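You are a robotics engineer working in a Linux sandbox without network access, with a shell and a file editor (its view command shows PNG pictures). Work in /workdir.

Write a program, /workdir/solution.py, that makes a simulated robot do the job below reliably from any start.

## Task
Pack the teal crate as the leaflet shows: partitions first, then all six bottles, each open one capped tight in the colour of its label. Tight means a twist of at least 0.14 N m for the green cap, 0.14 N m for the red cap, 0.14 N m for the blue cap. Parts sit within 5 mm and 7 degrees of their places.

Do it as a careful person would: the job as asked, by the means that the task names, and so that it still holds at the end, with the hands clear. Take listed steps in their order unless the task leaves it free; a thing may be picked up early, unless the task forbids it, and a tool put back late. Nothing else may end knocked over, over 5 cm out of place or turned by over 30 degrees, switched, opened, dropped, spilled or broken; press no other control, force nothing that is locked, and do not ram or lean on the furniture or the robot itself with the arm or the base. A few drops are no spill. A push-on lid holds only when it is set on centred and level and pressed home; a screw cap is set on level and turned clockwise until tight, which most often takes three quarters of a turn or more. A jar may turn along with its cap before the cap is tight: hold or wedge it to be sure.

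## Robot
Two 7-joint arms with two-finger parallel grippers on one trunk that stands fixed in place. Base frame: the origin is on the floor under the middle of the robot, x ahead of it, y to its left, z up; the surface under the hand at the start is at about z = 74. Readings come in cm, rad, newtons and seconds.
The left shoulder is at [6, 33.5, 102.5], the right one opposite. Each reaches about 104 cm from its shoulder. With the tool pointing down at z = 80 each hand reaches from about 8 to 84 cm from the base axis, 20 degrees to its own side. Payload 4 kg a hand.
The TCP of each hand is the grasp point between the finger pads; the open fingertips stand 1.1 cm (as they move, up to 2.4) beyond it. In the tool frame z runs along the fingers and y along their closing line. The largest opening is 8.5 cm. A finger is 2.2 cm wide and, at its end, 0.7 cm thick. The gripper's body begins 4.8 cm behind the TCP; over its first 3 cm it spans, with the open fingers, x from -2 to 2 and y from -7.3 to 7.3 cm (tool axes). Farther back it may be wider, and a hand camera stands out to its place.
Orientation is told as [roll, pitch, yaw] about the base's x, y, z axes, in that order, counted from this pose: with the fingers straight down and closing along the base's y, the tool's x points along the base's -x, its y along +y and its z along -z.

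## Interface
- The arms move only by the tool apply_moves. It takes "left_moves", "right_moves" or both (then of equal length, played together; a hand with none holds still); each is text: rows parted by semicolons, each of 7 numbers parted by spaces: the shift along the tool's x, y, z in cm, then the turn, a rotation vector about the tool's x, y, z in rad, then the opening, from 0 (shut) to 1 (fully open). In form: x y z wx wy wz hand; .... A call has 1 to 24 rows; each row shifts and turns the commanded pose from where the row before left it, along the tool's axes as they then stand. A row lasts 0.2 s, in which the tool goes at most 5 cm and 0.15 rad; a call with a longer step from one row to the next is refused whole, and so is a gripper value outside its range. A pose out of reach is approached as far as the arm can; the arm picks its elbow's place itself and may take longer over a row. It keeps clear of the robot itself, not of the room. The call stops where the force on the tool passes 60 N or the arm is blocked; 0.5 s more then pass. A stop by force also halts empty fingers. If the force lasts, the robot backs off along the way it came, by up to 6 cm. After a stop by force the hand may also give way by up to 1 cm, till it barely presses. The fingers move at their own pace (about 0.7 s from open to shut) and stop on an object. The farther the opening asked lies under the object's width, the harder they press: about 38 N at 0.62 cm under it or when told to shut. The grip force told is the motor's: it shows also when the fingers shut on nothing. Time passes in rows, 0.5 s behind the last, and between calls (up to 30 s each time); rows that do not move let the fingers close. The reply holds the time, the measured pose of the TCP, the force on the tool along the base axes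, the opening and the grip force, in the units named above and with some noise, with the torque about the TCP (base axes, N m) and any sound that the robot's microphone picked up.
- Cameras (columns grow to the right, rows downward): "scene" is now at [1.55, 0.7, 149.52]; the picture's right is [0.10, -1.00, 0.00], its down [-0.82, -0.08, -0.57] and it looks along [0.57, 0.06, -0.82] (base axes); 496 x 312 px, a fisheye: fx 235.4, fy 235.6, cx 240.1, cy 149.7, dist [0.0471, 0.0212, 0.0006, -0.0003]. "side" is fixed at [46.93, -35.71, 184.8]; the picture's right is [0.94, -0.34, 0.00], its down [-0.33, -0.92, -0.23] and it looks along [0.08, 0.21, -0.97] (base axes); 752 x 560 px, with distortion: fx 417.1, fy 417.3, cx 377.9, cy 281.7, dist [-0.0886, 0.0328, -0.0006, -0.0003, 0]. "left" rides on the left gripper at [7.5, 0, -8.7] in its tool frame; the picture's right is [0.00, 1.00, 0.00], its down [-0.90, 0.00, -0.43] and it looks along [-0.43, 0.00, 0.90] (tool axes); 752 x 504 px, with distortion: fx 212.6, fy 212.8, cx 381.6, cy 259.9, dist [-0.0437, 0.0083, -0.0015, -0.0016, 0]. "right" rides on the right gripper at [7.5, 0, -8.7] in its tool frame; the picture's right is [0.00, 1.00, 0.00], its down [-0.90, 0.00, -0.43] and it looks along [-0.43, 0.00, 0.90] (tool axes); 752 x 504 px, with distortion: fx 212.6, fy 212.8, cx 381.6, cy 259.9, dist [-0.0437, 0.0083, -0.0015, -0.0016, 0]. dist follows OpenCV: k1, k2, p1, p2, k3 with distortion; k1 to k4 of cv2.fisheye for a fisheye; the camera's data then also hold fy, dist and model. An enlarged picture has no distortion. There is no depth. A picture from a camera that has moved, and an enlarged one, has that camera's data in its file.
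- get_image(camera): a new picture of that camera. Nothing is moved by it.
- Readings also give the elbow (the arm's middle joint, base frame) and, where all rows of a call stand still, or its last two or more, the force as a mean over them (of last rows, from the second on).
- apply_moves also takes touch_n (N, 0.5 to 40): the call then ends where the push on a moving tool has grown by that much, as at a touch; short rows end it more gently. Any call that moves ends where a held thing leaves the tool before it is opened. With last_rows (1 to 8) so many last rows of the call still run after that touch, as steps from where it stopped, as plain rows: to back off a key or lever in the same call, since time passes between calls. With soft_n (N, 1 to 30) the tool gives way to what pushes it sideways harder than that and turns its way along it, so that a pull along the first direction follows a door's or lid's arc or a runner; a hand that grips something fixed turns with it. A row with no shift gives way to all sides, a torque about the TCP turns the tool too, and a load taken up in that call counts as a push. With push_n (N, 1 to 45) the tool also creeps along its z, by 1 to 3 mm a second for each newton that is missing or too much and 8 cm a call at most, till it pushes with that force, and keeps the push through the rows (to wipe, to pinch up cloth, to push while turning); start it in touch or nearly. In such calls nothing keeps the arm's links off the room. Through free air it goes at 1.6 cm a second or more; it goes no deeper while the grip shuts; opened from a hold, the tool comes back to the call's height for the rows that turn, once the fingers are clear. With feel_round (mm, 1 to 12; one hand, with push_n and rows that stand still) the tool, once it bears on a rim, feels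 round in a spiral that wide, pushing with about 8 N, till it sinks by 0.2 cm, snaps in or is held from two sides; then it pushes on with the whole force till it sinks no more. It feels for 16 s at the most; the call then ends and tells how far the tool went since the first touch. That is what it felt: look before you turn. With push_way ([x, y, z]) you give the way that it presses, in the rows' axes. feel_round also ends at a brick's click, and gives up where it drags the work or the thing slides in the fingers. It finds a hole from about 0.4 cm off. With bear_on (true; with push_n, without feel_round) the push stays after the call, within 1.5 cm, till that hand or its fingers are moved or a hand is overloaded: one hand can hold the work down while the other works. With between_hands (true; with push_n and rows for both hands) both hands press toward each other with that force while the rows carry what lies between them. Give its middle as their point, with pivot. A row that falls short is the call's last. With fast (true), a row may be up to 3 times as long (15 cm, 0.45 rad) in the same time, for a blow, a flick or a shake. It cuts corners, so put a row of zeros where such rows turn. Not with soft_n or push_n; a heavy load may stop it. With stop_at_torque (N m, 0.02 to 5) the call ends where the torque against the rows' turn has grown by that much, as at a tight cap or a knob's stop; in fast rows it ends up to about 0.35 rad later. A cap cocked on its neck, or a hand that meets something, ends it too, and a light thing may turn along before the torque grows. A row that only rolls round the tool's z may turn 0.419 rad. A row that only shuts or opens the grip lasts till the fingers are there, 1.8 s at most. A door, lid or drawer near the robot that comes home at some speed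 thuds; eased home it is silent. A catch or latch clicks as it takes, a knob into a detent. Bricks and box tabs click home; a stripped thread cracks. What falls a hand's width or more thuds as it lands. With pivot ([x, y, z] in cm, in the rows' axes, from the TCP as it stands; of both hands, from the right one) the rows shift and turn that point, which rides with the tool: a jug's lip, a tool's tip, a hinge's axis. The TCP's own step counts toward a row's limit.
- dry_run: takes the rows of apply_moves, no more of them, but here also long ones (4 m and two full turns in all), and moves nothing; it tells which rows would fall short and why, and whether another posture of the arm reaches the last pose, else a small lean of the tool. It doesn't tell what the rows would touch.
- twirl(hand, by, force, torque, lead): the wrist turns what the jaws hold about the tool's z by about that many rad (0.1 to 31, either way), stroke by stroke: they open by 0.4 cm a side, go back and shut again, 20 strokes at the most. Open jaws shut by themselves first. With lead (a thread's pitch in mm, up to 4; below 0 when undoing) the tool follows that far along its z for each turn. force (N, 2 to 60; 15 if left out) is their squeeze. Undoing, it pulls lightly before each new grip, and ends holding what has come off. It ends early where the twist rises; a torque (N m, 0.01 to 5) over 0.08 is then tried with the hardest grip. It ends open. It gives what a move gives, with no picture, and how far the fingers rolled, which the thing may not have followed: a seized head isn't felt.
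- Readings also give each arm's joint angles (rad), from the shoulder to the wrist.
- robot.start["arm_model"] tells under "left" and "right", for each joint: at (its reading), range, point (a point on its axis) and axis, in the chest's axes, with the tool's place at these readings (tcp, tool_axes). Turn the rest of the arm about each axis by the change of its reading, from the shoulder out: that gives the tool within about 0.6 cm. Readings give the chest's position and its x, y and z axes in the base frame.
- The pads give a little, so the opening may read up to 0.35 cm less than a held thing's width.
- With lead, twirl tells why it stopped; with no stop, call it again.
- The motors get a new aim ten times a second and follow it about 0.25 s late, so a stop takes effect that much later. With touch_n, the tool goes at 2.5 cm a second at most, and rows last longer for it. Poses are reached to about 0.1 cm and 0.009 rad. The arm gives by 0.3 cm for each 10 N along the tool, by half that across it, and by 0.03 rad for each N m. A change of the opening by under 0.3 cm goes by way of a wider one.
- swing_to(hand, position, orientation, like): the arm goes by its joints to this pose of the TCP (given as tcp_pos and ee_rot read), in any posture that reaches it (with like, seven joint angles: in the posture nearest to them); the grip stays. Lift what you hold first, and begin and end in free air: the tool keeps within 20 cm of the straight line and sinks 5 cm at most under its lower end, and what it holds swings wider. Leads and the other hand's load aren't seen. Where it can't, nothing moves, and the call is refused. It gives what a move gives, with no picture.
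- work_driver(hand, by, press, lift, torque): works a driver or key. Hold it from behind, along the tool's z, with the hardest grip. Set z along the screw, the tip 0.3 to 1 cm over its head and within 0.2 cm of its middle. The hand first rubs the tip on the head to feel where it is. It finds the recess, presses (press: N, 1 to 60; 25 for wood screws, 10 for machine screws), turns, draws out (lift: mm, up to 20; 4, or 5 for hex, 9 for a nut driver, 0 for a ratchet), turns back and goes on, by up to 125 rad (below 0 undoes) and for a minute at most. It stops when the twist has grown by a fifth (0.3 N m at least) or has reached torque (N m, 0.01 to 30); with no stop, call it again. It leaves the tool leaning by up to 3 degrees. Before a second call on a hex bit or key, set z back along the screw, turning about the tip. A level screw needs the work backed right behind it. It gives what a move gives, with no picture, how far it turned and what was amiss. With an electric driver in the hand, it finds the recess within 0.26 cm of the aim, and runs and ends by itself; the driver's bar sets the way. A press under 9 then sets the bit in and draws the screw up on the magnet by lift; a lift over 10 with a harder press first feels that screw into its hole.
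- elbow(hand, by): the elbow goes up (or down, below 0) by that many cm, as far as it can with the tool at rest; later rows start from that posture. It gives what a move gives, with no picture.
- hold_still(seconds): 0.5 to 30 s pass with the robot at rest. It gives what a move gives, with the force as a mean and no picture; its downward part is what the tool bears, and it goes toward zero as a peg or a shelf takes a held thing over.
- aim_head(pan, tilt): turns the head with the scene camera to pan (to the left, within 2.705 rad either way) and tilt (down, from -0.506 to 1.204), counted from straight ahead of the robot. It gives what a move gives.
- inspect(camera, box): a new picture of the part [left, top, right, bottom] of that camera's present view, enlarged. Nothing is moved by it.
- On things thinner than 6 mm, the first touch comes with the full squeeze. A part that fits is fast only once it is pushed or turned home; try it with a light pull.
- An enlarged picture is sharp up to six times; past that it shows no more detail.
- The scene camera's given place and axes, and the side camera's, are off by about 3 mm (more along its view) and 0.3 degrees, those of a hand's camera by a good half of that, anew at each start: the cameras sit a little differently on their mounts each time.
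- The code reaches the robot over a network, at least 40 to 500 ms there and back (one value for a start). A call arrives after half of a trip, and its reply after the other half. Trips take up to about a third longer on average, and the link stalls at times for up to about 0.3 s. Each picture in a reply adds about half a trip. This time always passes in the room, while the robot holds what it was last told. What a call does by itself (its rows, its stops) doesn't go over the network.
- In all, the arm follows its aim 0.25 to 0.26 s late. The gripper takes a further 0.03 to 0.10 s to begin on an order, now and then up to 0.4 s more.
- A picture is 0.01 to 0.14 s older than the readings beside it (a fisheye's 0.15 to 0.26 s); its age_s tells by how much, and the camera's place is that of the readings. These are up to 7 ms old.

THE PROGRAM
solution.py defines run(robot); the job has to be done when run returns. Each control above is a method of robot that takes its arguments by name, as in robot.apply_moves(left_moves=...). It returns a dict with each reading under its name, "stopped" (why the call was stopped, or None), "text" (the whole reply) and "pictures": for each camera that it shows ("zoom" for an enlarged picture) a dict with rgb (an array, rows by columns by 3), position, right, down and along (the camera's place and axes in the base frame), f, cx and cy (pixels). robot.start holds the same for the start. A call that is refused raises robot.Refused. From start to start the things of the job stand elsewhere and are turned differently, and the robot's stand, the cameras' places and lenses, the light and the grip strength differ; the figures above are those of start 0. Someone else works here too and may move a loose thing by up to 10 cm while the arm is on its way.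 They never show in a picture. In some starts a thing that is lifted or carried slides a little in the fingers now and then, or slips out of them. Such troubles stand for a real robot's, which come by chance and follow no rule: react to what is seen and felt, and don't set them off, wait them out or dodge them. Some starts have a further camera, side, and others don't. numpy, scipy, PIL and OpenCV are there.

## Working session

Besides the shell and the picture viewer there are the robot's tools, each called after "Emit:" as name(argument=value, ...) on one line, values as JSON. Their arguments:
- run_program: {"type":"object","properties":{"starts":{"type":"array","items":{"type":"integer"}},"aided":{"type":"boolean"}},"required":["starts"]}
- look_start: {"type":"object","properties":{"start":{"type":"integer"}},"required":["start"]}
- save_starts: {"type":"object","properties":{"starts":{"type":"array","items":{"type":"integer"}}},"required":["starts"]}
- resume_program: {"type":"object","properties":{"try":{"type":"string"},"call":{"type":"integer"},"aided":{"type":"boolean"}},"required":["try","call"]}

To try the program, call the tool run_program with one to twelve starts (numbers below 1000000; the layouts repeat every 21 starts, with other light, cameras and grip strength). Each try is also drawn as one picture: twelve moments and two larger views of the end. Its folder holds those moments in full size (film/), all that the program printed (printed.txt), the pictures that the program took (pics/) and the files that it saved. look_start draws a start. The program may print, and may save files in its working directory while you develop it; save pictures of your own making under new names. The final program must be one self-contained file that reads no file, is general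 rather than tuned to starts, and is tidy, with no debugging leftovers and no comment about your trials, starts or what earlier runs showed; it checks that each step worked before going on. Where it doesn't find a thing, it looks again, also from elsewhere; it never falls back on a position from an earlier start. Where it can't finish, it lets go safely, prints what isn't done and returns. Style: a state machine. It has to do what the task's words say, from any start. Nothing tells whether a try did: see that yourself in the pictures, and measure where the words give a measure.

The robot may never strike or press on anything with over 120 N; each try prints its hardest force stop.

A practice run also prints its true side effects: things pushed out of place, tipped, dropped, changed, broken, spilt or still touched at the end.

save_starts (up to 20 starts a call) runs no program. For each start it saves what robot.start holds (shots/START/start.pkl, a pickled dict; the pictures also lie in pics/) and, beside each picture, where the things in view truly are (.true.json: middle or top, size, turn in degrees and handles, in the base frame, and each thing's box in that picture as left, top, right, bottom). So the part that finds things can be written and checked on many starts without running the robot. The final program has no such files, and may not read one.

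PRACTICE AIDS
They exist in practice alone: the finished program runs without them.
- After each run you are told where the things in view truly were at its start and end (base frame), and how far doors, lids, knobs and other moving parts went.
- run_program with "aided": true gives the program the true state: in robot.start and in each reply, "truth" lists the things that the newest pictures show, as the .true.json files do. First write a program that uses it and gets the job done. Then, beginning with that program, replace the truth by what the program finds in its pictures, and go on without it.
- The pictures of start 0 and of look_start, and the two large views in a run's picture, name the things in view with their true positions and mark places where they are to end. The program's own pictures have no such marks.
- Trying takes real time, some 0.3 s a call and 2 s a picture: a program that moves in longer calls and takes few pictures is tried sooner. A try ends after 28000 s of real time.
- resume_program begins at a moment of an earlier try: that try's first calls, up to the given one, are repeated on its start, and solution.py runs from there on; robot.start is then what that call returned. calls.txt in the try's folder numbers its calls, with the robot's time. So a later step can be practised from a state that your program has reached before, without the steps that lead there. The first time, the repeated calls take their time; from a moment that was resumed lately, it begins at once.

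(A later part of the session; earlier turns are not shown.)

```bash
cd /workdir; cat src/3b_eyes.py
```

```text
def ring_middle(picture, point):
    """Where, near the point, lies the middle of the rings that a bottle's mouth shows from straight above."""
    offsets = np.arange(-0.6, 0.61, 0.03)
    middles = point + grid(offsets, offsets, [0])
    rings = np.array([ring(radius, 0, 28) for radius in np.arange(0.7, 1.7, 0.035)])
    colours = picture.read(cv2.GaussianBlur(picture.rgb, None, 1.5), middles[:, None, None] + rings)[0]
    steps = np.tanh(15 * np.diff(colours, axis=1)).mean(2)
    return middles[(steps ** 2).sum((1, 2)).argmax()]


# The least score with which a thing counts as found, the same where it is expected and seen steeply from above,
# and how far from a frame its outline is looked for.
SURE = {"leaflet": 0.15, "crate": 0.3, "holder": 0.2, "plate": 0.3, "bottle": 0.14, "cap": 0.22}
LIKELY = {"crate": 0.2, "holder": 0.2, "plate": 0.15, "bottle": 0.055, "cap": 0.16}
SPREAD = {"leaflet": (0.6, 0.6, 0, 0, 0, 0.04), "crate": (0.6, 0.6, 0, 0, 0, 0.06), "holder": (0.6, 0.6, 0, 0, 0, 0.06),
          "plate": (0.3, 0.1, 0, 0, 0, 0.005), "bottle": (0.4, 0.4, 0, 0, 0, 0), "cap": (0.4, 0.4, 0, 0, 0, 0)}
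WORKSPACE = (38, 94), (-64, 58)


def places(thing, reach=None):
    """Frames on the table, all over it or within reach of the thing, so close together that none is missed."""
    step = 1.2 if thing.round else 2.0
    if reach is None:
        xs, ys = (np.arange(*span, step) for span in WORKSPACE)
    else:
        xs, ys = thing.position[:2, None] + step * np.arange(-(reach // step), reach // step + 1)
    yaw = -np.pi / 2 if thing.frame is None else pose_of(thing.frame)[5]
    x, y, yaw = grid(xs, ys, [0] if thing.round else yaw + np.arange(-6, 6) * np.pi / 12).T
    return at(x, y, TABLE, yaw=yaw)


class Eyes:
    """Takes the pictures and keeps the things' frames up to date."""

    def __init__(self, robot, arms, things):
        self.robot, self.arms, self.things = robot, {arm.name: arm for arm in arms}, things
        self.lenses = dict(robot.start["pictures"])
        self.mounts = {arm.name: np.linalg.inv(frame(arm.pose)) @ camera_frame(self.lenses[arm.name]) for arm in arms}
        self.corrections = {arm.name: np.eye(4) for arm in arms}
        self.head_shift = np.zeros(3)
        self.table_colours = {}
        robot.aim_head(pan=0.0, tilt=0.9)
        self.lenses["scene"] = robot.get_image(camera="scene")["pictures"]["scene"]

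    # Pictures

    def box(self, camera, points):
        """The part of a camera's view in which the points lie."""
        lens, arm = self.lenses[camera], self.arms.get(camera)
        local = carried(np.linalg.inv(frame(arm.pose) @ self.mounts[camera] if arm else camera_frame(lens)), points)
        radius = np.minimum(np.arctan2(norm(local[:, :2]), local[:, 2]), 1.2)
        if lens.get("model") != "fisheye":
            radius = np.tan(radius)
        radius *= 1 + lens["dist"][0] * radius ** 2 + lens["dist"][1] * radius ** 4
        pixels = local[:, :2] * (lens["f"] * radius / norm(local[:, :2]))[:, None] + (lens["cx"], lens["cy"])
        size = np.array(lens["rgb"].shape[1::-1]) - 1
        low = np.clip(pixels.min(0), 0, size - 40)
        return [int(value) for value in (*low, *np.clip(pixels.max(0), low + 40, size))]

    def robot_solids(self, camera):
        """The parts of the robot that may be in a camera's way."""
        solids, cube = [], grid(*[(-6, 6)] * 3)
        for name, arm in self.arms.items():
            solids += [carried(frame(arm.pose), grid(*box) * (1, side, 1))
                       for box in hand_boxes(arm.width)[:4 if name == camera else None] for side in (1, -1)]
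            if name != camera:
                solids += [point + cube for point in arm.links(arm.joints)]
        return solids

    def picture(self, camera, points):
        """An enlarged picture of the points, with its colours relative to the table's."""
        arm = self.arms.get(camera)
        data = (arm or self.arms["left"]).call("inspect", camera=camera, box=self.box(camera, points))["pictures"]["zoom"]
        place = camera_frame(data)
        if arm:
            mount = self.mounts[camera]
            place[:3, 3] = arm.pose[:3] + place[:3, :3] @ mount[:3, :3].T @ mount[:3, 3]
            place = place @ self.corrections[camera]
        else:
            place[:3, 3] += self.head_shift
        picture = Picture(data, place, self.robot_solids(camera))
        colour = picture.table_colour()
        if colour is not None:
            self.table_colours[camera] = colour
        picture.rgb /= self.table_colours.get(camera, 170.0)
        return picture

    def overview(self, camera, ys=WORKSPACE[1]):
        return self.picture(camera, grid(np.linspace(*WORKSPACE[0], 5), np.linspace(*ys, 7), (TABLE, CLEAR)))

    def head_views(self):
        return [self.overview("scene", ys) for ys in ((WORKSPACE[1][0], 6), (-10, WORKSPACE[1][1]))]

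    def mask(self, pictures, thing):
        """Marks what the other things hide of the given one."""
        solids = [solid for other in self.things for solid in (
            [] if other.frame is None or other in (thing, thing.bottle) or other.bottle and other.packed
            else other.solids())]
        for picture in pictures:
            picture.hide_behind(solids)

    # Calibration

    def calibrate_hand(self, arm, pictures, crate):
        """Finds how the hand's camera sits on its mount, from pictures of the crate from several sides."""
        def place(change, picture):
            return picture.camera @ np.linalg.inv(picture.camera @ frame(change[6:])) @ crate.frame @ frame(change[:6])

        self.mask(pictures, crate)
        fit = align(crate.pieces(), pictures, place, [0.3, 0.3, 0, 0, 0, 0.015] + [0.17] * 3 + [0.003] * 3)
        if fit.quality < 0.6:
            raise Trouble(f"its pictures from the {arm.name} hand do not agree")
        self.corrections[arm.name] = self.corrections[arm.name] @ frame(fit.change[6:])
        self.put(crate, crate.frame @ frame(fit.change[:6]))

    def calibrate_head(self, crate):
        pictures = [self.picture("scene", crate.surroundings(8))]
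        self.mask(pictures, crate)
        seen = seek(crate.pieces(), pictures, places(crate, 2), SPREAD["crate"])
        if seen.score > SURE["crate"]:
            self.head_shift += crate.position - seen.frame[:3, 3]

    # Finding things

    def put(self, thing, place):
        """Notes a thing's new frame; what stands in it has moved along."""
        for part in self.things:
            if part.base is thing and part.frame is not None:
                part.frame = place @ np.linalg.inv(thing.frame) @ part.frame
        thing.frame = place

    def find(self, thing, pictures, frames, least=SURE):
        """Looks for the thing near the given frames. Tells whether it is there."""
        self.mask(pictures, thing)
        return self.accept(thing, seek(thing.pieces(), pictures, frames, SPREAD[thing.kind]), least[thing.kind])

    def accept(self, thing, seen, least):
        if seen.score > least:
            self.put(thing, seen.frame)
        return seen.score > least

    def find_plates(self, pictures, holder):
        """Finds the partitions that are not yet packed in the holder's grooves, the long one first."""
        grooves, plates = list(GROOVES), [thing for thing in self.things if thing.kind == "plate" and not thing.packed]
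        for plate in plates:
            plate.frame, plate.base = None, holder
        for plate in plates:
            self.mask(pictures, plate)
            room = 8.6 - plate.length / 2
            seen = {y: seek(plate.pieces(), pictures, holder.frame @ at(np.arange(-room, room, 0.2), y, GROOVE_FLOOR),
                            SPREAD["plate"]) for y in grooves}
            groove = max(seen, key=lambda y: seen[y].score)
            if self.accept(plate, seen[groove], SURE["plate"]):
                grooves.remove(groove)
            else:
                plate.base = None

    def locate(self, arm, thing):
        """Looks closely at a thing where it is thought to be, if need be with the head too. Tells whether it is there."""
        in_holder, pictures = thing.base and not thing.packed, []
        for camera in (arm.name, "scene"):
            pictures.append(self.picture(camera, thing.base.surroundings(2) if in_holder else thing.surroundings(2.5)))
            if in_holder and not self.find(thing.base, pictures, places(thing.base, 2), LIKELY):
                continue
            self.mask(pictures, thing)
            pieces, spread = thing.pieces(), np.array(SPREAD[thing.kind])
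            seen = [sight(pieces, pictures, thing.frame, share * spread) for share in (0.5, 1.2)[:1 + thing.round]]
            if thing.base is None:
                seen.append(seek(pieces, pictures, places(thing, 2.5), spread))
            if self.accept(thing, max(seen, key=lambda sighting: sighting.score), LIKELY[thing.kind]):
                return True
        return False

    def locate_mouth(self, arm, bottle):
        """Finds the mouth of an open bottle that stands right under the hand's camera."""
        mouth = bottle.position + (0, 0, 13.0)
        bottle.frame = at(*ring_middle(self.picture(arm.name, mouth + ring(3, 0)), mouth) - (0, 0, 13.0))

    def refresh(self, arm):
        """Looks over the table and follows the loose things that have been moved. Tells whether there were any."""
        pictures, moved = [self.overview("scene"), self.overview(arm.name)], False
        for thing in self.things:
            if thing.frame is not None and thing.base is None and thing is not arm.load:
                self.mask(pictures, thing)
                before, frames = thing.frame, places(thing, 12)
                here, *around = colour_scores(thing.pieces(), np.vstack([before[None], frames]), pictures)
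                if here < 0.8 * max(around) and self.find(thing, pictures, frames):
                    moved |= distance(before, thing.frame) > 1
        return moved

    def in_hand(self, arm, hold):
        """The hand's frame in that of its load, as seen. A partition shows only its edge to the hand that holds it."""
        load, hand = arm.load, frame(arm.pose)
        cameras, swing = (self.lenses.keys() - {"side"}, 0.08) if load.kind == "plate" else ([arm.name], 0.02)
        pictures = [self.picture(camera, load.surroundings(2)) for camera in sorted(cameras)]
        self.mask(pictures, load)
        seen = sight(load.pieces(), pictures, hand @ np.linalg.inv(hold), (0.15, 0.03, 0.5, 0, swing, 0),
                     hand @ at(z=-1.4))
        return np.linalg.inv(seen.frame) @ hand
```

```bash
cd /workdir; cat src/4_plan.py
```

```text
# ---------------------------------------------------------------------------------------------- planning

YAWS = np.arange(24) * TURN / 24
WIDE = {"plate": 2.6, "bottle": 6.0, "cap": 5.4}        # opening with which a thing is approached
SKIM = {"plate": 9.0, "bottle": 3.0, "cap": 2.5}      # how high over the bare table a thing is carried
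STRIDE = 2.0                                            # from one pose to the next on its way
SLACK = 0.75                                            # how much wider than a thing the fingers let go of it
SHOULDER_WIDTH, SHOULDER_HEIGHT = 3.45, 11.14           # where a bottle is held against the twist of its cap


def holds_of(thing):
    """Ways to hold a thing, as frames of the hand in the thing's frame, and what speaks against each."""
    tips = fingertips(thing.width)
    if thing.kind == "plate":
        offsets = (0.0,) if thing.length > 3 * PITCH - 1 else (-PITCH / 2, PITCH / 2)
        offset, lean = grid(offsets, np.radians((0, -15, 15, -28, 28, -40, 40))).T
        pinch = at(x=offset, z=PLATE_HEIGHT - 1.9 + 1.6 * abs(lean), pitch=-lean)
    elif thing.kind == "bottle":
        lean = np.radians((0, 10, 18, 26, 34, 42, 50))
        pinch = at(z=12.9 + 0.9 * lean, pitch=-lean)
    else:
        lean = np.radians((0, -8, 8, -16, 16, -24, 24, -32))
        pinch = at(z=0.3 + 1.1 * np.sin(abs(lean)) + 0.8 * np.cos(lean), pitch=-lean)
    return pinch @ at(z=tips - 0.8), 4 * lean ** 2 + 0.5 * abs(lean)


def stands_of(thing, base, may_tip):
    """The frames that are as good as the given one for the thing, and what speaks against each."""
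    if thing.kind != "plate":
        return at(*base[:3, 3], yaw=YAWS), np.zeros(len(YAWS))
    yaw, tip = grid((0, np.pi), (0, -0.05, 0.05, -0.1, 0.1, -0.15, 0.15, -0.2, 0.2) if may_tip else [0]).T
    return base @ at(z=0.7, roll=tip, yaw=yaw) @ at(z=-0.7), 60 * tip ** 2 + 80 * np.maximum(abs(tip) - 0.1, 0)


def crowding(poses, opening, obstacles):
    gaps = clearance(poses, opening, obstacles)
    return np.where(gaps > 0, 4 * np.maximum(1 - gaps, 0) ** 2, np.inf)


def descents(arm, stands, holds, rise):
    """For each stand and hold: the hand's pose aloft over the stand, a given rise above it, and at it."""
    low = arm.unwound(pose_of(stands @ holds).reshape(-1, 6))
    near = low.copy()
    near[:, :3] += rise * np.broadcast_to(stands, (stands @ holds).shape)[..., :3, 2].reshape(-1, 3)
    return np.stack([arm.aloft(low, 10), near, low], 1)


def rate_descents(arm, routes, opening, obstacles, joints=None):
    postures, cost = arm.rehearse(routes, joints)
    possible = np.isfinite(cost)
    if possible.any():
        low, above = routes[possible, -1], routes[possible, -2]
        cost[possible] += np.max([crowding(poses, opening, obstacles) for poses in (low, (low + above) / 2, above)], 0)
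    return postures, cost


def pick_routes(arm, thing, stands, holds):
    routes = descents(arm, stands, holds, rise=4.2)
    if thing.kind == "plate":
        routes[:, 1] = arm.eased(routes[:, 1], reach=72.0)
    return routes


def place_routes(arm, thing, seats, holds):
    return descents(arm, seats, holds, rise=entry_height(thing) + 0.6)


def entry_height(thing):
    """How far above its seat a thing comes into the crate or onto its bottle."""
    return 14.0 - CAP_HOME if thing.kind == "cap" else CRATE_RIM - CRATE_FLOOR


def strokes(yaws, cost, limit=3.0):
    """For poses round a cap: how many steps a hand can turn clockwise from each, and their mean cost."""
    order = np.argsort(yaws)
    counts, total = np.zeros(len(yaws), int), np.array(cost)
    for before, index in zip(order, order[1:]):
        if max(cost[before], cost[index]) < cost.min() + limit:
            counts[index], total[index] = counts[before] + 1, total[before] + cost[index]
    return counts, total / (counts + 1)


def rate_places(arm, thing, routes, obstacles, joints=None):
    """The cost of each route to a seat, for one hold; a cap also needs room to be turned."""
    cost = rate_descents(arm, routes, thing.width + SLACK, obstacles, joints)[1]
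    if thing.kind == "cap":
        for part in np.split(np.arange(len(routes)), len(routes) // len(YAWS)):
            counts, mean = strokes(routes[part, -1, 5], cost[part])
            cost[part] = np.where(counts >= 3, mean + 8 / np.maximum(counts, 1), np.inf)
    return cost


@dataclass
class Transfer:
    cost: float
    arm: Arm
    hold: np.ndarray            # the hand in the frame of the thing
    route: np.ndarray           # poses high above the thing, just above it, and round it
    joints: np.ndarray          # the posture at the first of them


def plan_transfer(arms, thing, seat, things):
    """The best hand and grasp to bring a thing from where it is to the seat, or None."""
    holds, hold_cost = holds_of(thing)
    stands, stand_cost = stands_of(thing, thing.frame, may_tip=True)
    seats = stands_of(thing, seat, may_tip=False)[0]
    plans = []
    for arm in arms:
        picks = pick_routes(arm, thing, stands[None], holds[:, None])
        pick_cost = rate_descents(arm, picks, WIDE[thing.kind], skins(things, thing))[1].reshape(len(holds), -1)
        pick_cost += stand_cost
        if np.isinf(pick_cost).all():
            continue
        places = place_routes(arm, thing, seats[None], holds[:, None])
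        place_cost = rate_places(arm, thing, places, skins(things, thing, thing.bottle)).reshape(len(holds), -1)
        picks, places = picks.reshape(len(holds), -1, 3, 6), places.reshape(len(holds), -1, 3, 6)
        total = (hold_cost[:, None, None] + pick_cost[:, :, None] + place_cost[:, None]
                 + 0.08 * abs(picks[:, :, None, 2, 5] - places[:, None, :, 2, 5]))
        hold, stand, place = np.unravel_index(np.argsort(total, axis=None)[:60], total.shape)
        postures, strain = arm.rehearse(np.hstack([picks[hold, stand][:, (0, 1, 2, 1, 0)], places[hold, place]]))
        cost = total[hold, stand, place] + strain
        best = cost.argmin()
        plans.append(Transfer(cost[best], arm, holds[hold[best]], picks[hold[best], stand[best]], postures[best, 0]))
    return min((plan for plan in plans if np.isfinite(plan.cost)), key=lambda plan: plan.cost, default=None)


def way_round(arm, goal, things):
    """The corners of a short way for the arm's load to the goal that leads over as few things as it can."""
    start, hazard = arm.load.position[:2], np.zeros((400, 400), np.float32)
    for thing in sorted(things, key=lambda thing: thing.skin()[:, 2].max()):
        points = thing.skin()
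        cv2.fillConvexPoly(hazard, cv2.convexHull(np.int32(2 * points[:, :2] + (0, 200))), points[:, 2].max() - TABLE)
    size = 17 + 2 * int(0.6 * arm.load.length)
    hazard = cv2.dilate(hazard, cv2.getStructuringElement(cv2.MORPH_ELLIPSE, (size, size)))
    nodes = grid(np.arange(44, 82, 3), np.arange(-54, 50, 3))
    reach = max(norm([start, goal] - arm.shoulder[:2]).max(), 66)
    nodes = nodes[(norm(nodes - start) + norm(nodes - goal) < norm(goal - start) + 22)
                  & (norm(nodes - arm.shoulder[:2]) < reach + 1)]
    nodes = np.vstack([start, goal, nodes])
    legs = nodes - nodes[:, None]
    cells = np.int32(2 * (nodes[:, None, None] + np.linspace(0, 1, 40)[:, None] * legs[:, :, None]) + (0, 200))
    cost = norm(legs) * (1 + hazard[cells[..., 1], cells[..., 0]].mean(2)) + 2
    onward, corners = dijkstra(cost, indices=1, return_predecessors=True)[1], [0]
    while corners[-1] != 1:
        corners.append(onward[corners[-1]])
    return nodes[corners]


def way_over(arm, corners, yaw, obstacles):
    """Poses that carry the arm's load along the corners and to the yaw, and its height over the table in each.

    The load stays low wherever it can, so that it comes to no harm if it slips.
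    """
    load = arm.load
    x, y = np.vstack([corners[:1]] + [np.linspace(start, end, int(norm(end - start) / STRIDE) + 2)[1:]
                                      for start, end in zip(corners, corners[1:])]).T
    yaws = np.linspace(arm.aim[5], yaw, len(x))

    def poses():
        result = pose_of(at(x, y, TABLE + heights, yaw=yaws) @ arm.hold)
        result[:, 5] = yaws + wrapped(result[:, 5] - yaws)
        return arm.eased(result, reach=72.7)

    around = carried(np.linalg.inv(at(x, y, TABLE, yaw=yaws)), obstacles)
    near = np.hypot(np.maximum(abs(around[..., 0]) - load.length / 2, 0), around[..., 1]) < (1.6 if load.length else 3.3)
    heights = np.maximum((near * (around[..., 2] + (2.2 if load.length else 1.5))).max(1), SKIM[load.kind])
    cramped = heights < CLEAR - TABLE
    while cramped.any():
        cramped[cramped] = clearance(poses()[cramped], load.width, obstacles) < 1.0
        heights += 2 * cramped
        cramped &= heights < CLEAR - TABLE
    heights = ndimage.grey_closing(ndimage.maximum_filter1d(heights, 3), 5)
    return poses(), heights


def plan_carry(arm, route, things):
    """Poses that bring the arm's load over the end of the route, with its heights, or None if the arm cannot."""
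    others = [thing for thing in things if thing.frame is not None and thing is not arm.load]
    corners = way_round(arm, (frame(route[-1]) @ np.linalg.inv(arm.hold))[:2, 3], others)
    for corners in (corners, corners[[0, -1]]):
        poses, heights = way_over(arm, corners, route[-1, 5], skins(others))
        if np.isfinite(arm.rehearse(np.vstack([poses[::2], poses[-1:], route[1:]])[None], arm.joints)[1][0]):
            return poses, heights
    return None


def plan_delivery(arm, seat, things):
    """The best route that sets the arm's load on the seat, and the poses and heights on the way there."""
    load = arm.load
    routes = place_routes(arm, load, stands_of(load, seat, may_tip=False)[0], arm.hold)
    cost = rate_places(arm, load, routes, skins(things, load, load.bottle), arm.joints)
    cost += 0.08 * abs(routes[:, 2, 5] - arm.aim[5])
    for best in np.argsort(cost)[:min(4, np.isfinite(cost).sum())]:
        way = plan_carry(arm, routes[best], things)
        if way:
            return routes[best], *way
    raise Trouble("the hand cannot bring it to its place")


def lookout(arm, point, turn, height):
    """A pose over the point; with a turn of 0 the camera is on the side of the shoulder, with pi beyond the point."""
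    out = point[:2] - arm.shoulder[:2]
    return arm.eased(np.array([*point[:2] - 2 * out / norm(out), TABLE + height, 0, 0, np.arctan2(out[1], out[0]) + turn]))


def over_mouth(arm, bottle, camera):
    """A pose, at the arm's present yaw, that puts the camera (a point in the hand's frame) over the bottle."""
    pose = np.array([*bottle.position + (0, 0, 19.5), 0, 0, arm.aim[5]])
    for _ in range(3):
        pose[:2] += bottle.position[:2] - carried(frame(arm.eased(pose)), camera[None])[0, :2]
    return arm.eased(pose)


def about_axis(pose, point, angles):
    """The pose turned by each of the angles about the upright axis through the point."""
    angles = np.asarray(angles, float)
    result = pose_of(at(*point, yaw=angles) @ at(*-np.asarray(point)) @ frame(pose))
    result[..., 5] = pose[5] + angles
    return result


def steps(first, last):
    """Angles from one to the other, a row apart."""
    return np.linspace(first, last, int(abs(last - first) / 0.13) + 2)[1:]


def free_turn(arm, point, way, obstacles):
    """How far the hand can turn from where it is, the given way round the upright axis through the point."""
    arc = about_axis(arm.aim, point, way * YAWS[1:])
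    routes = arc[np.minimum.outer(*[np.arange(len(arc))] * 2)]
    cost = rate_descents(arm, routes, 2 * CAP_RADIUS + SLACK, obstacles, arm.joints)[1]
    return way * YAWS[1] * np.cumprod(cost < 5).sum()


def closeness(candidates, other):
    """What speaks against each set of link points for being near those of the other arm."""
    apart = norm(candidates[:, :, None] - other).min((1, 2))
    return np.where(apart > 12, 0.1 * np.maximum(17 - apart, 0) ** 2, np.inf)


@dataclass
class Tightening:
    cost: float
    holder: Arm
    holder_route: np.ndarray    # poses high beside the bottle, beside it, and round its shoulder
    holder_joints: np.ndarray
    turner: Arm
    turner_route: np.ndarray    # poses high above the cap, just above it, and round it where a stroke begins
    turner_joints: np.ndarray
    stroke: float


def side_routes(arm, foot, outwards):
    """Routes that take a bottle in the crate by its shoulder from outside, and what speaks against each."""
    skew, lean, upturned = grid((0, -0.2, 0.2, -0.5, 0.5, -0.85, 0.85, -1.2, 1.2), np.radians((82, 75)), (0, 1)).T
    heading = np.arctan2(-outwards[1], -outwards[0]) + skew
    back = -4.5 * np.column_stack([np.cos(heading), np.sin(heading), np.zeros((len(heading), 4))])
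    low = arm.unwound(pose_of(at(*foot[:2], foot[2] + SHOULDER_HEIGHT, pitch=lean * (2 * upturned - 1),
                                 yaw=heading + np.pi * upturned) @ at(z=1.8)))
    high = lifted(low + back, 12.5)
    high[:, 4] *= 0.6
    from_behind = 20 * np.maximum(-np.cos(heading) - 0.2, 0)
    return np.stack([high, low + back, low], 1), abs(skew) + upturned + from_behind


def plan_tightening(arms, cap, foot, outwards, obstacles):
    """The best way for one hand to hold the bottle at the foot from the side while the other turns its cap."""
    holds, hold_cost = holds_of(cap)
    plans = []
    for holder, turner in itertools.permutations(arms):
        sides, side_cost = side_routes(holder, foot, outwards)
        side_postures, strain = rate_descents(holder, sides, SHOULDER_WIDTH + 1.0, obstacles)
        side_links = holder.links(side_postures)
        side_cost += strain + closeness(side_links.reshape(len(sides), -1, 3), turner.links(turner.rest_joints))
        tops = pick_routes(turner, cap, at(*foot[:2], foot[2] + CAP_HOME + 0.2, yaw=YAWS)[None], holds[:, None])
        top_postures, top_cost = rate_descents(turner, tops, cap.width + SLACK, obstacles)
        top_cost += np.repeat(hold_cost, len(YAWS))
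        possible = np.isfinite(top_cost)
        for side in np.argsort(side_cost)[:4]:
            if np.isinf(side_cost[side]) or not possible.any():
                break
            hand = carried(frame(sides[side, 2]), hand_skin(SHOULDER_WIDTH))
            cost = top_cost + closeness(turner.links(top_postures[:, 2]), side_links[side, 2])
            cost[possible] += crowding(tops[possible, 2], cap.width + SLACK, hand)
            for part, count in itertools.product(np.split(np.arange(len(tops)), len(holds)), (2, 3, 4)):
                order = part[np.argsort(tops[part, 2, 5])]
                worst = np.lib.stride_tricks.sliding_window_view(cost[order], count + 1).max(1)
                top = order[worst.argmin() + count]
                plans.append(Tightening(side_cost[side] + worst.min() + 3 / count,
                                        holder, sides[side], side_postures[side, 0],
                                        turner, tops[top], top_postures[top, 0], count * YAWS[1]))
    return min((plan for plan in plans if np.isfinite(plan.cost)), key=lambda plan: plan.cost, default=None)
```

```bash
cd /workdir; cat src/5_job.py
```

```text
# --------------------------------------------------------------------------------------------------- job

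TRIES = 6                       # for each thing
SNUG = 0.29                     # N m: the twist at which a cap counts as tight, well over the 0.14 asked for
NOTABLE = {"plate": 0.35, "bottle": 0.3, "cap": 0.12}        # a slide in the fingers that is more than noise
FEELERS = ((0, 0), (0, 0), (1, 0), (-1, 0), (0, 1), (0, -1), (2, 0), (-2, 0))       # offsets to try after a bump
LOOKOUTS = ((52, 14), (50, 42), (70, 30), (66, 4))          # spots for the left hand to search from


def shifted(route, before, after):
    """The route moved along with a thing whose frame has changed."""
    result = pose_of(after @ np.linalg.inv(before) @ frame(route))
    result[..., 5] = route[..., 5] + wrapped(result[..., 5] - route[..., 5])
    return result


class Packer:
    """The state machine: each state is a method that does one step, checks it and returns the next state."""

    def __init__(self, robot):
        readings = dict(robot.start)
        self.arms = [Arm(robot, name, readings) for name in ("left", "right")]
        self.crate, self.holder = Thing("crate", "crate", "teal"), Thing("partition holder", "holder", "wood")
        self.parts = parts_list()
        self.things = [Thing("leaflet", "leaflet", "paper"), self.crate] + self.parts + [self.holder]
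        self.eyes = Eyes(robot, self.arms, self.things)
        self.thing, self.arm = self.crate, self.arms[0]     # what is being worked on, and by which arm
        self.plan = self.route = self.pick_route = self.first_sight = None
        self.bumps = 0

    def run(self):
        state = self.survey
        for _ in range(600):
            try:
                state = state()
            except Exception as trouble:
                print(f"Trouble with the {self.thing.name}: {trouble}")
                self.thing.failures += 1
                state = self.recover if self.thing.failures < TRIES else None
            if state is None:
                break
        self.finish()

    # Moving about

    def other(self, arm):
        return self.arms[arm is self.arms[0]]

    def nearer_arm(self, thing):
        return min(self.arms, key=lambda arm: norm(thing.position - arm.shoulder))

    def travel(self, arm, pose, joints=None):
        """Takes an empty hand to the pose by a swing high over the table."""
        high = arm.aloft(pose)
        joints = arm.posture(high) if joints is None else joints
        if arm.aim[2] < ALOFT - 1:
            arm.go(arm.aloft(arm.aim))
        between = pose_of(arm.chain(np.linspace(arm.joints, joints, 12)[1:-1])[0])
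        if clearance(between, arm.opening, skins(self.things)).min() < 1:
            arm.swing(arm.rest, arm.rest_joints)
        arm.swing(high, joints)
        if pose[2] < high[2] - 0.1:
            arm.go(arm.near_aim(pose))

    def park(self, arm):
        if norm(arm.aim - arm.rest) > 0.1:
            self.travel(arm, arm.rest, arm.rest_joints)
        if arm.opening < FULL_OPENING:
            arm.grip(FULL_OPENING)

    def look_down_on(self, thing, turn=1.5):
        """Brings the nearer hand over the thing, for a clear view of it."""
        arm = self.arm = self.nearer_arm(thing)
        self.park(self.other(arm))
        self.travel(arm, lookout(arm, thing.position, (arm.side * turn) % TURN, 26))
        arm.grip(FULL_OPENING)
        return arm

    def withdraw(self, arm):
        """Lets go and takes the hand straight out from between the things."""
        arm.load, arm.aim = None, arm.pose
        if arm.aim[2] < ALOFT - 1:
            arm.grip(min(arm.width + SLACK, FULL_OPENING))
            arm.aim, wrist = arm.pose, frame(arm.pose)[:3, 2]
            if wrist[2] < 0.4:
                arm.go(arm.aim + (*4.5 * wrist[:2], 0, 0, 0, 0), pace=0.8)
            arm.go(lifted(arm.aim, 3), arm.aloft(arm.aim, 4), pace=(0.8, 2.5))
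        arm.grip(FULL_OPENING)

    def put_back(self, arm):
        """Sets the load down where it was taken from."""
        way = plan_carry(arm, self.pick_route, self.things)
        if way:
            arm.go(*way[0], pace=STRIDE)
        else:
            arm.go(arm.eased(lifted(arm.aim, max(CLEAR - arm.load.position[2], 0))),
                   arm.eased(lifted(self.pick_route[2], CLEAR - TABLE)))
        if not arm.move(self.pick_route[1], pace=0.5, touch_n=4):
            arm.move(lifted(self.pick_route[2], -0.5), pace=0.25, touch_n=3)

    # Looking

    def locate(self, thing, arm=None):
        """Finds a thing close to where it is thought to be. Tells its frame before."""
        before = thing.frame
        if not self.eyes.locate(arm or self.arm, thing):
            raise Trouble(f"the {thing.name} is not where it was")
        if thing.bottle and thing.packed:
            thing.bottle.frame = at(*thing.position[:2], thing.bottle.position[2])
        return before

    def search(self, wanted):
        """Looks for all loose things all over the table, and from more spots as long as a wanted one is missing."""
        pictures = self.eyes.head_views() + [self.eyes.overview(arm.name) for arm in self.arms]
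        missing = [thing for thing in self.things if thing.kind != "plate" and not thing.packed]
        for (x, y), arm in itertools.product(LOOKOUTS, self.arms):
            missing = [thing for thing in missing if not self.eyes.find(thing, pictures, places(thing))]
            if not set(missing) & set(wanted):
                break
            self.park(self.other(arm))
            self.travel(arm, lookout(arm, np.array([x, y * arm.side]), np.pi + 1.6 * arm.side, 36))
            pictures = pictures[-2:] + [self.eyes.overview(arm.name)]
        return missing

    def seat(self):
        """Where the present thing belongs."""
        if self.thing.bottle:
            return at(*self.thing.bottle.position) @ at(z=CAP_HOME)
        return self.crate.frame @ self.thing.seat

    def check_load(self):
        """Checks that the load is still in the fingers, and follows it where it has slid."""
        arm = self.arm
        if not arm.holding:
            raise Trouble("it slipped out of the fingers")
        slide = self.eyes.in_hand(arm, self.plan.hold) @ np.linalg.inv(self.first_sight)
        slid = norm(carried(slide, arm.load.ends) - arm.load.ends).max()
        arm.hold = slide @ self.plan.hold if slid > NOTABLE[arm.load.kind] else self.plan.hold
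        arm.load.frame = frame(arm.pose) @ np.linalg.inv(arm.hold)

    # States that prepare the job

    def survey(self):
        """Gets the arms out of the head's view and finds the crate."""
        for arm in self.arms:
            self.park(arm)
        if self.crate in self.search([self.crate]):
            raise Trouble("it is nowhere to be seen")
        return self.calibrate

    def calibrate(self):
        """Learns how the cameras sit on their mounts, from views of the crate from several sides."""
        for arm in self.arms:
            pictures = []
            for turn, height in ((0.7, 28), (2.2, 19), (4.1, 28), (5.6, 19))[::-arm.side]:
                self.travel(arm, lookout(arm, self.crate.position, turn, height))
                if not pictures:
                    self.locate(self.crate, arm)
                pictures.append(self.eyes.picture(arm.name, self.crate.surroundings(1.5)))
            self.eyes.calibrate_hand(arm, pictures, self.crate)
            self.park(arm)
        self.eyes.calibrate_head(self.crate)
        return self.choose_side

    def choose_side(self):
        """The crate is alike both ways round: the open bottles go to the side where the hands can tighten them."""
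        def cost(side):
            model = [Thing("crate", "crate", "teal", frame=side)] + parts_list()
            for part in model[1:]:
                part.frame, part.capped = side @ part.seat, True
            fixed = [thing for thing in model + self.things[:1] if thing.kind != "cap"]
            plans = [plan_tightening(self.arms, cap, cap.bottle.position, -side[:3, 1], skins(fixed, cap.bottle))
                     for cap in model if cap.kind == "cap"]
            return sum(plan.cost if plan else 100 for plan in plans)

        self.search([thing for thing in self.things if thing.kind not in ("leaflet", "plate")])
        sides = [side for side in (self.crate.frame, self.crate.frame @ at(yaw=np.pi)) if side[0, 1] > -0.5]
        self.crate.frame = min(sides, key=cost) if len(sides) > 1 else sides[0]
        return self.choose_part

    def choose_part(self):
        """Takes the parts in the leaflet's order, and then the caps that are still to be tightened."""
        for self.thing in self.parts:
            if not self.thing.packed:
                return self.find_partitions if self.thing.kind == "plate" and not self.thing.base else self.approach
        for self.thing in self.parts:
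            if self.thing.kind == "cap" and not self.thing.tight:
                return self.hold_bottle
        return self.inspect_work

    def find_partitions(self):
        """Finds from above how the holder is turned and which partition stands in which groove."""
        if self.holder.frame is None:
            raise Trouble("its holder is nowhere to be seen")
        arm = self.look_down_on(self.holder, 1.5 + 0.7 * (self.thing.failures % 3))
        pictures = [self.eyes.picture(arm.name, self.holder.surroundings(7))]
        if not self.eyes.find(self.holder, pictures, places(self.holder, 6)):
            raise Trouble("its holder is not where it was")
        self.eyes.find_plates([self.eyes.picture(arm.name, self.holder.surroundings(3))], self.holder)
        if self.thing.frame is None:
            raise Trouble("it is not in the holder")
        return self.approach

    # States that bring a part to its place

    def approach(self):
        """Brings a hand over the thing and looks whether it is still there."""
        thing = self.thing
        if thing.frame is None:
            raise Trouble("it is nowhere to be seen")
        plan = self.plan = plan_transfer(self.arms, thing, self.seat(), self.things)
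        if plan is None:
            raise Trouble("no hand can bring it to its place")
        arm, before = plan.arm, thing.frame
        self.arm = arm
        self.park(self.other(arm))
        self.travel(arm, plan.route[0], plan.joints)
        if self.eyes.refresh(arm):
            return self.approach
        self.locate(thing)
        if distance(before, thing.frame) > 1.5:
            return self.approach
        self.route = shifted(plan.route, before, thing.frame)
        return self.grasp

    def grasp(self):
        """Looks once more from just above the thing, then goes down round it and shuts the fingers."""
        arm, thing = self.arm, self.thing
        arm.go(self.route[1], opening=WIDE[thing.kind])
        before = self.locate(thing)
        if distance(before, thing.frame) > 1:
            return self.approach
        self.pick_route = shifted(self.route, before, thing.frame)
        arm.go(self.pick_route[1])
        if arm.move(self.pick_route[2], pace=0.35, touch_n=4):
            raise Trouble("the fingers met something on the way down")
        arm.settle(self.pick_route[2])
        arm.grip(0)
        arm.load, arm.hold, thing.base, self.bumps = thing, self.plan.hold, None, 0
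        if not arm.holding:
            raise Trouble(f"the fingers shut to {arm.width} cm")
        return self.lift

    def lift(self):
        """Notes how the thing looks in the fingers, and lifts it off."""
        arm, (_, near, low) = self.arm, self.pick_route
        arm.wait()
        self.first_sight = self.eyes.in_hand(arm, arm.hold) if self.thing.round else arm.hold
        arm.go(near if self.thing.kind == "plate" else lifted(low, SKIM[self.thing.kind]), pace=0.6)
        return self.carry

    def carry(self):
        """Carries the thing a stretch of its way, and looks ahead before the next one."""
        arm = self.arm
        if self.thing.round or not arm.holding:
            self.check_load()
        self.eyes.refresh(arm)
        self.route, poses, heights = plan_delivery(arm, self.seat(), self.things)
        stops = [index for index in range(4, min(10, len(poses) - 5)) if heights[index:index + 2].max() < 4]
        arm.go(*poses[:stops[-1] + 1 if stops else None], pace=STRIDE + 0.1)
        return self.carry if stops else self.line_up

    def line_up(self):
        """Looks where exactly the thing's place is, and brings it right over that."""
        arm, thing, seat, hover = self.arm, self.thing, self.seat(), self.arm.aim
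        goal = frame(self.route[2]) @ np.linalg.inv(arm.hold)
        self.check_load()
        if not self.eyes.locate(arm, self.crate) and not self.eyes.refresh(arm):
            raise Trouble("the crate is not where it was")
        if distance(seat, self.seat()) > 1.2:
            return self.carry
        if thing.kind == "cap":
            arm.go(lifted(hover, 2), over_mouth(arm, thing.bottle, self.eyes.mounts[arm.name][:3, 3]), pace=2)
            self.eyes.locate_mouth(arm, thing.bottle)
            arm.go(lifted(hover, 2), hover, pace=2)
        low = arm.near_aim(pose_of(self.seat() @ np.linalg.inv(seat) @ goal @ arm.hold))
        self.route = np.array([self.route[0], lifted(low, entry_height(thing) + 0.6), low])
        return self.insert

    def insert(self):
        """Lowers the thing by feel; where it bumps into something, it is lined up again a little to one side."""
        arm, thing = self.arm, self.thing
        offset = at(yaw=self.route[2, 5])[:3, :2] @ FEELERS[self.bumps] * (0.25 if thing.kind == "bottle" else 0.17)
        _, entry, low = self.route + (*offset, 0, 0, 0)
        arm.go(arm.eased(lifted(entry, max(arm.aim[2] - entry[2], 0)), reach=72.7), pace=1.0)
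        if not arm.move(entry, pace=0.4, touch_n=4):
            arm.settle(entry)
            if thing.kind == "cap":
                arm.move(lifted(low, -0.2), pace=0.12, touch_n=2.5)
            elif not arm.move(lifted(entry, -1.8), pace=0.1, touch_n=2.5 + self.bumps / 2):
                arm.move(lifted(low, 0.6), lifted(low, -0.6), pace=(0.4, 0.12), touch_n=4 + self.bumps)
            if arm.holding and arm.pose[2] - low[2] < (0.75 if thing.kind == "cap" else 1.4):
                return self.screw if thing.kind == "cap" else self.release
        self.bumps += 1
        arm.go(lifted(arm.aim, entry[2] + 0.7 - arm.aim[2]), pace=0.8)
        if self.bumps == len(FEELERS):
            raise Trouble("it does not go into its place")
        return self.line_up

    def screw(self):
        """Turns the cap down its thread under a light push, stroke by stroke, until the bottle turns along."""
        arm, cap = self.arm, self.thing
        axis, start, turned, angle = cap.position, arm.pose, 0.0, 0.0
        first, last = (free_turn(arm, axis, way, skins(self.things, cap, cap.bottle)) for way in (1, -1))
        down = (-frame(start)[2, :3] * arm.TO_TOOL).tolist()
        arm.load, cap.base, cap.bottle.capped = None, self.crate, True
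        while True:
            stroke = min(angle - last, 2.1 * TURN - turned)
            stopped = arm.move(*about_axis(arm.aim, axis, steps(0, -stroke)), spin=0.14, push_n=8, push_way=down)
            if stopped or abs(arm.width - cap.width) > 0.35:
                raise Trouble(f"it does not turn down: {stopped}")
            turned += stroke
            if turned > 2.05 * TURN:
                return self.release
            arm.grip(cap.width + SLACK)
            arm.aim = arm.pose
            sunk = min(start[2] - arm.aim[2], 0.3)
            arm.go(*about_axis(lifted(start, -sunk), axis, steps(angle - stroke, first)), spin=0.14)
            arm.grip(0)
            angle = first

    def release(self):
        """Lets go, goes up and looks whether the thing is in its place."""
        arm, thing = self.arm, self.thing
        self.withdraw(arm)
        self.eyes.locate(arm, self.crate)
        thing.frame = at(*thing.position[:2], self.seat()[2, 3]) if thing.round else self.seat()
        thing.base = self.crate
        if not self.eyes.locate(arm, thing):
            raise Trouble("it does not show in its place")
        return self.choose_part

    # States that tighten a cap

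    def hold_bottle(self):
        """One hand takes the bottle by its shoulder, so that it cannot turn along with its cap."""
        cap = self.thing
        plan = self.plan = plan_tightening(self.arms, cap, cap.bottle.position, -self.crate.frame[:3, 1],
                                           skins(self.things, cap, cap.bottle))
        if plan is None:
            raise Trouble("the hands cannot both reach it")
        arm, before = plan.holder, cap.bottle.frame
        self.arm = arm
        self.park(plan.turner)
        self.travel(arm, plan.holder_route[0], plan.holder_joints)
        if self.eyes.refresh(arm):
            return self.hold_bottle
        self.locate(cap)
        plan.holder_route = shifted(plan.holder_route, before, cap.bottle.frame)
        plan.turner_route = shifted(plan.turner_route, before, cap.bottle.frame)
        arm.go(plan.holder_route[1], pace=1.5, spin=0.08, opening=SHOULDER_WIDTH + 1.0)
        arm.settle(plan.holder_route[1])
        if arm.move(plan.holder_route[2], pace=0.3, touch_n=4):
            raise Trouble("the holding hand met something")
        arm.settle(plan.holder_route[2])
        arm.grip(0)
        if abs(arm.width - SHOULDER_WIDTH) > 0.5:
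            raise Trouble(f"the holding hand shut to {arm.width} cm")
        return self.take_cap

    def take_cap(self):
        """The other hand comes down round the cap."""
        cap, plan = self.thing, self.plan
        arm, before = plan.turner, cap.bottle.frame
        self.arm = arm
        self.travel(arm, plan.turner_route[0], plan.turner_joints)
        self.locate(cap)
        self.route = shifted(plan.turner_route, before, cap.bottle.frame)
        arm.go(self.route[1], opening=cap.width + 1.0)
        arm.settle(self.route[1])
        if arm.move(self.route[2], pace=0.3, touch_n=4):
            raise Trouble("the turning hand met something")
        return self.tighten

    def tighten(self):
        """Turns the cap in small steps, with a grip light enough to slip before the thread strips."""
        arm, cap, low, twists = self.arm, self.thing, self.route[2], [0.0]
        for stroke in range(8):
            arm.settle(low)
            arm.wait()
            rest = arm.reading("torque")[2]
            arm.grip(cap.width - 0.5 - 0.1 * stroke)
            for pose in about_axis(low, cap.bottle.position, -np.arange(0.1, self.plan.stroke, 0.1)):
                arm.go(pose)
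                arm.wait()
                twists.append(arm.reading("torque")[2] - rest)
                if np.mean(sorted(twists)[-2:]) > SNUG:
                    cap.tight = True
                    return self.let_go
            arm.grip(cap.width + SLACK)
            arm.go(*about_axis(low, cap.bottle.position, steps(arm.aim[5] - low[5], 0)), spin=0.14)
        raise Trouble("it does not get tight")

    def let_go(self):
        """Takes the turning hand away, then the holding one."""
        plan = self.plan
        self.withdraw(plan.turner)
        self.eyes.locate(plan.turner, self.crate)
        self.locate(self.thing)
        self.park(plan.turner)
        plan.holder.grip(SHOULDER_WIDTH + 1.0)
        plan.holder.go(plan.holder_route[1], plan.holder_route[0], pace=(0.8, 1.5), spin=0.08)
        return self.choose_part

    # States that check and mend

    def inspect_work(self):
        """Looks from above whether every bottle and cap is in its place."""
        self.thing = self.crate
        self.look_down_on(self.crate)
        self.locate(self.crate)
        for self.thing in self.parts:
            if self.thing.round:
                self.locate(self.thing)
        return None

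    def free_hands(self):
        for arm in sorted(self.arms, key=lambda arm: abs(arm.pose[4])):
            if arm.holding:
                self.put_back(arm)
            self.withdraw(arm)

    def recover(self):
        """Frees both hands after a step has failed, and looks where the present thing is now."""
        thing = self.thing
        self.free_hands()
        if thing is self.crate and not any(part.packed for part in self.parts):
            return self.survey
        missing = self.search([self.crate])
        if thing in missing or thing.packed or thing.kind == "plate" and not thing.base:
            return self.look_in_crate
        return self.choose_part

    def look_in_crate(self):
        """Looks whether the present thing has come to its place after all, and else searches for it."""
        thing = self.thing
        arm = self.look_down_on(self.crate, 0.8 + 0.7 * (thing.failures % 3))
        self.locate(self.crate)
        thing.frame, thing.base = self.seat(), self.crate
        if not self.eyes.locate(arm, thing):
            thing.frame, thing.base, thing.tight = None, None, False
        if thing.bottle:
            thing.bottle.capped = thing.packed
        if thing.frame is None:
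            self.search([thing])
        return self.choose_part

    def finish(self):
        """Leaves the hands empty and clear of the things, and tells what is not done."""
        try:
            self.free_hands()
            for arm in self.arms:
                self.park(arm)
        except Exception as trouble:
            print(f"The hands could not be parked: {trouble}")
        undone = [f"the {part.name} is not {'tight' if part.packed else 'in its place'}"
                  for part in self.parts if not part.packed or part.kind == "cap" and not part.tight]
        print("Not done: " + "; ".join(undone) if undone else "The crate is packed and the caps are tight.")


def run(robot):
    Packer(robot).run()
```

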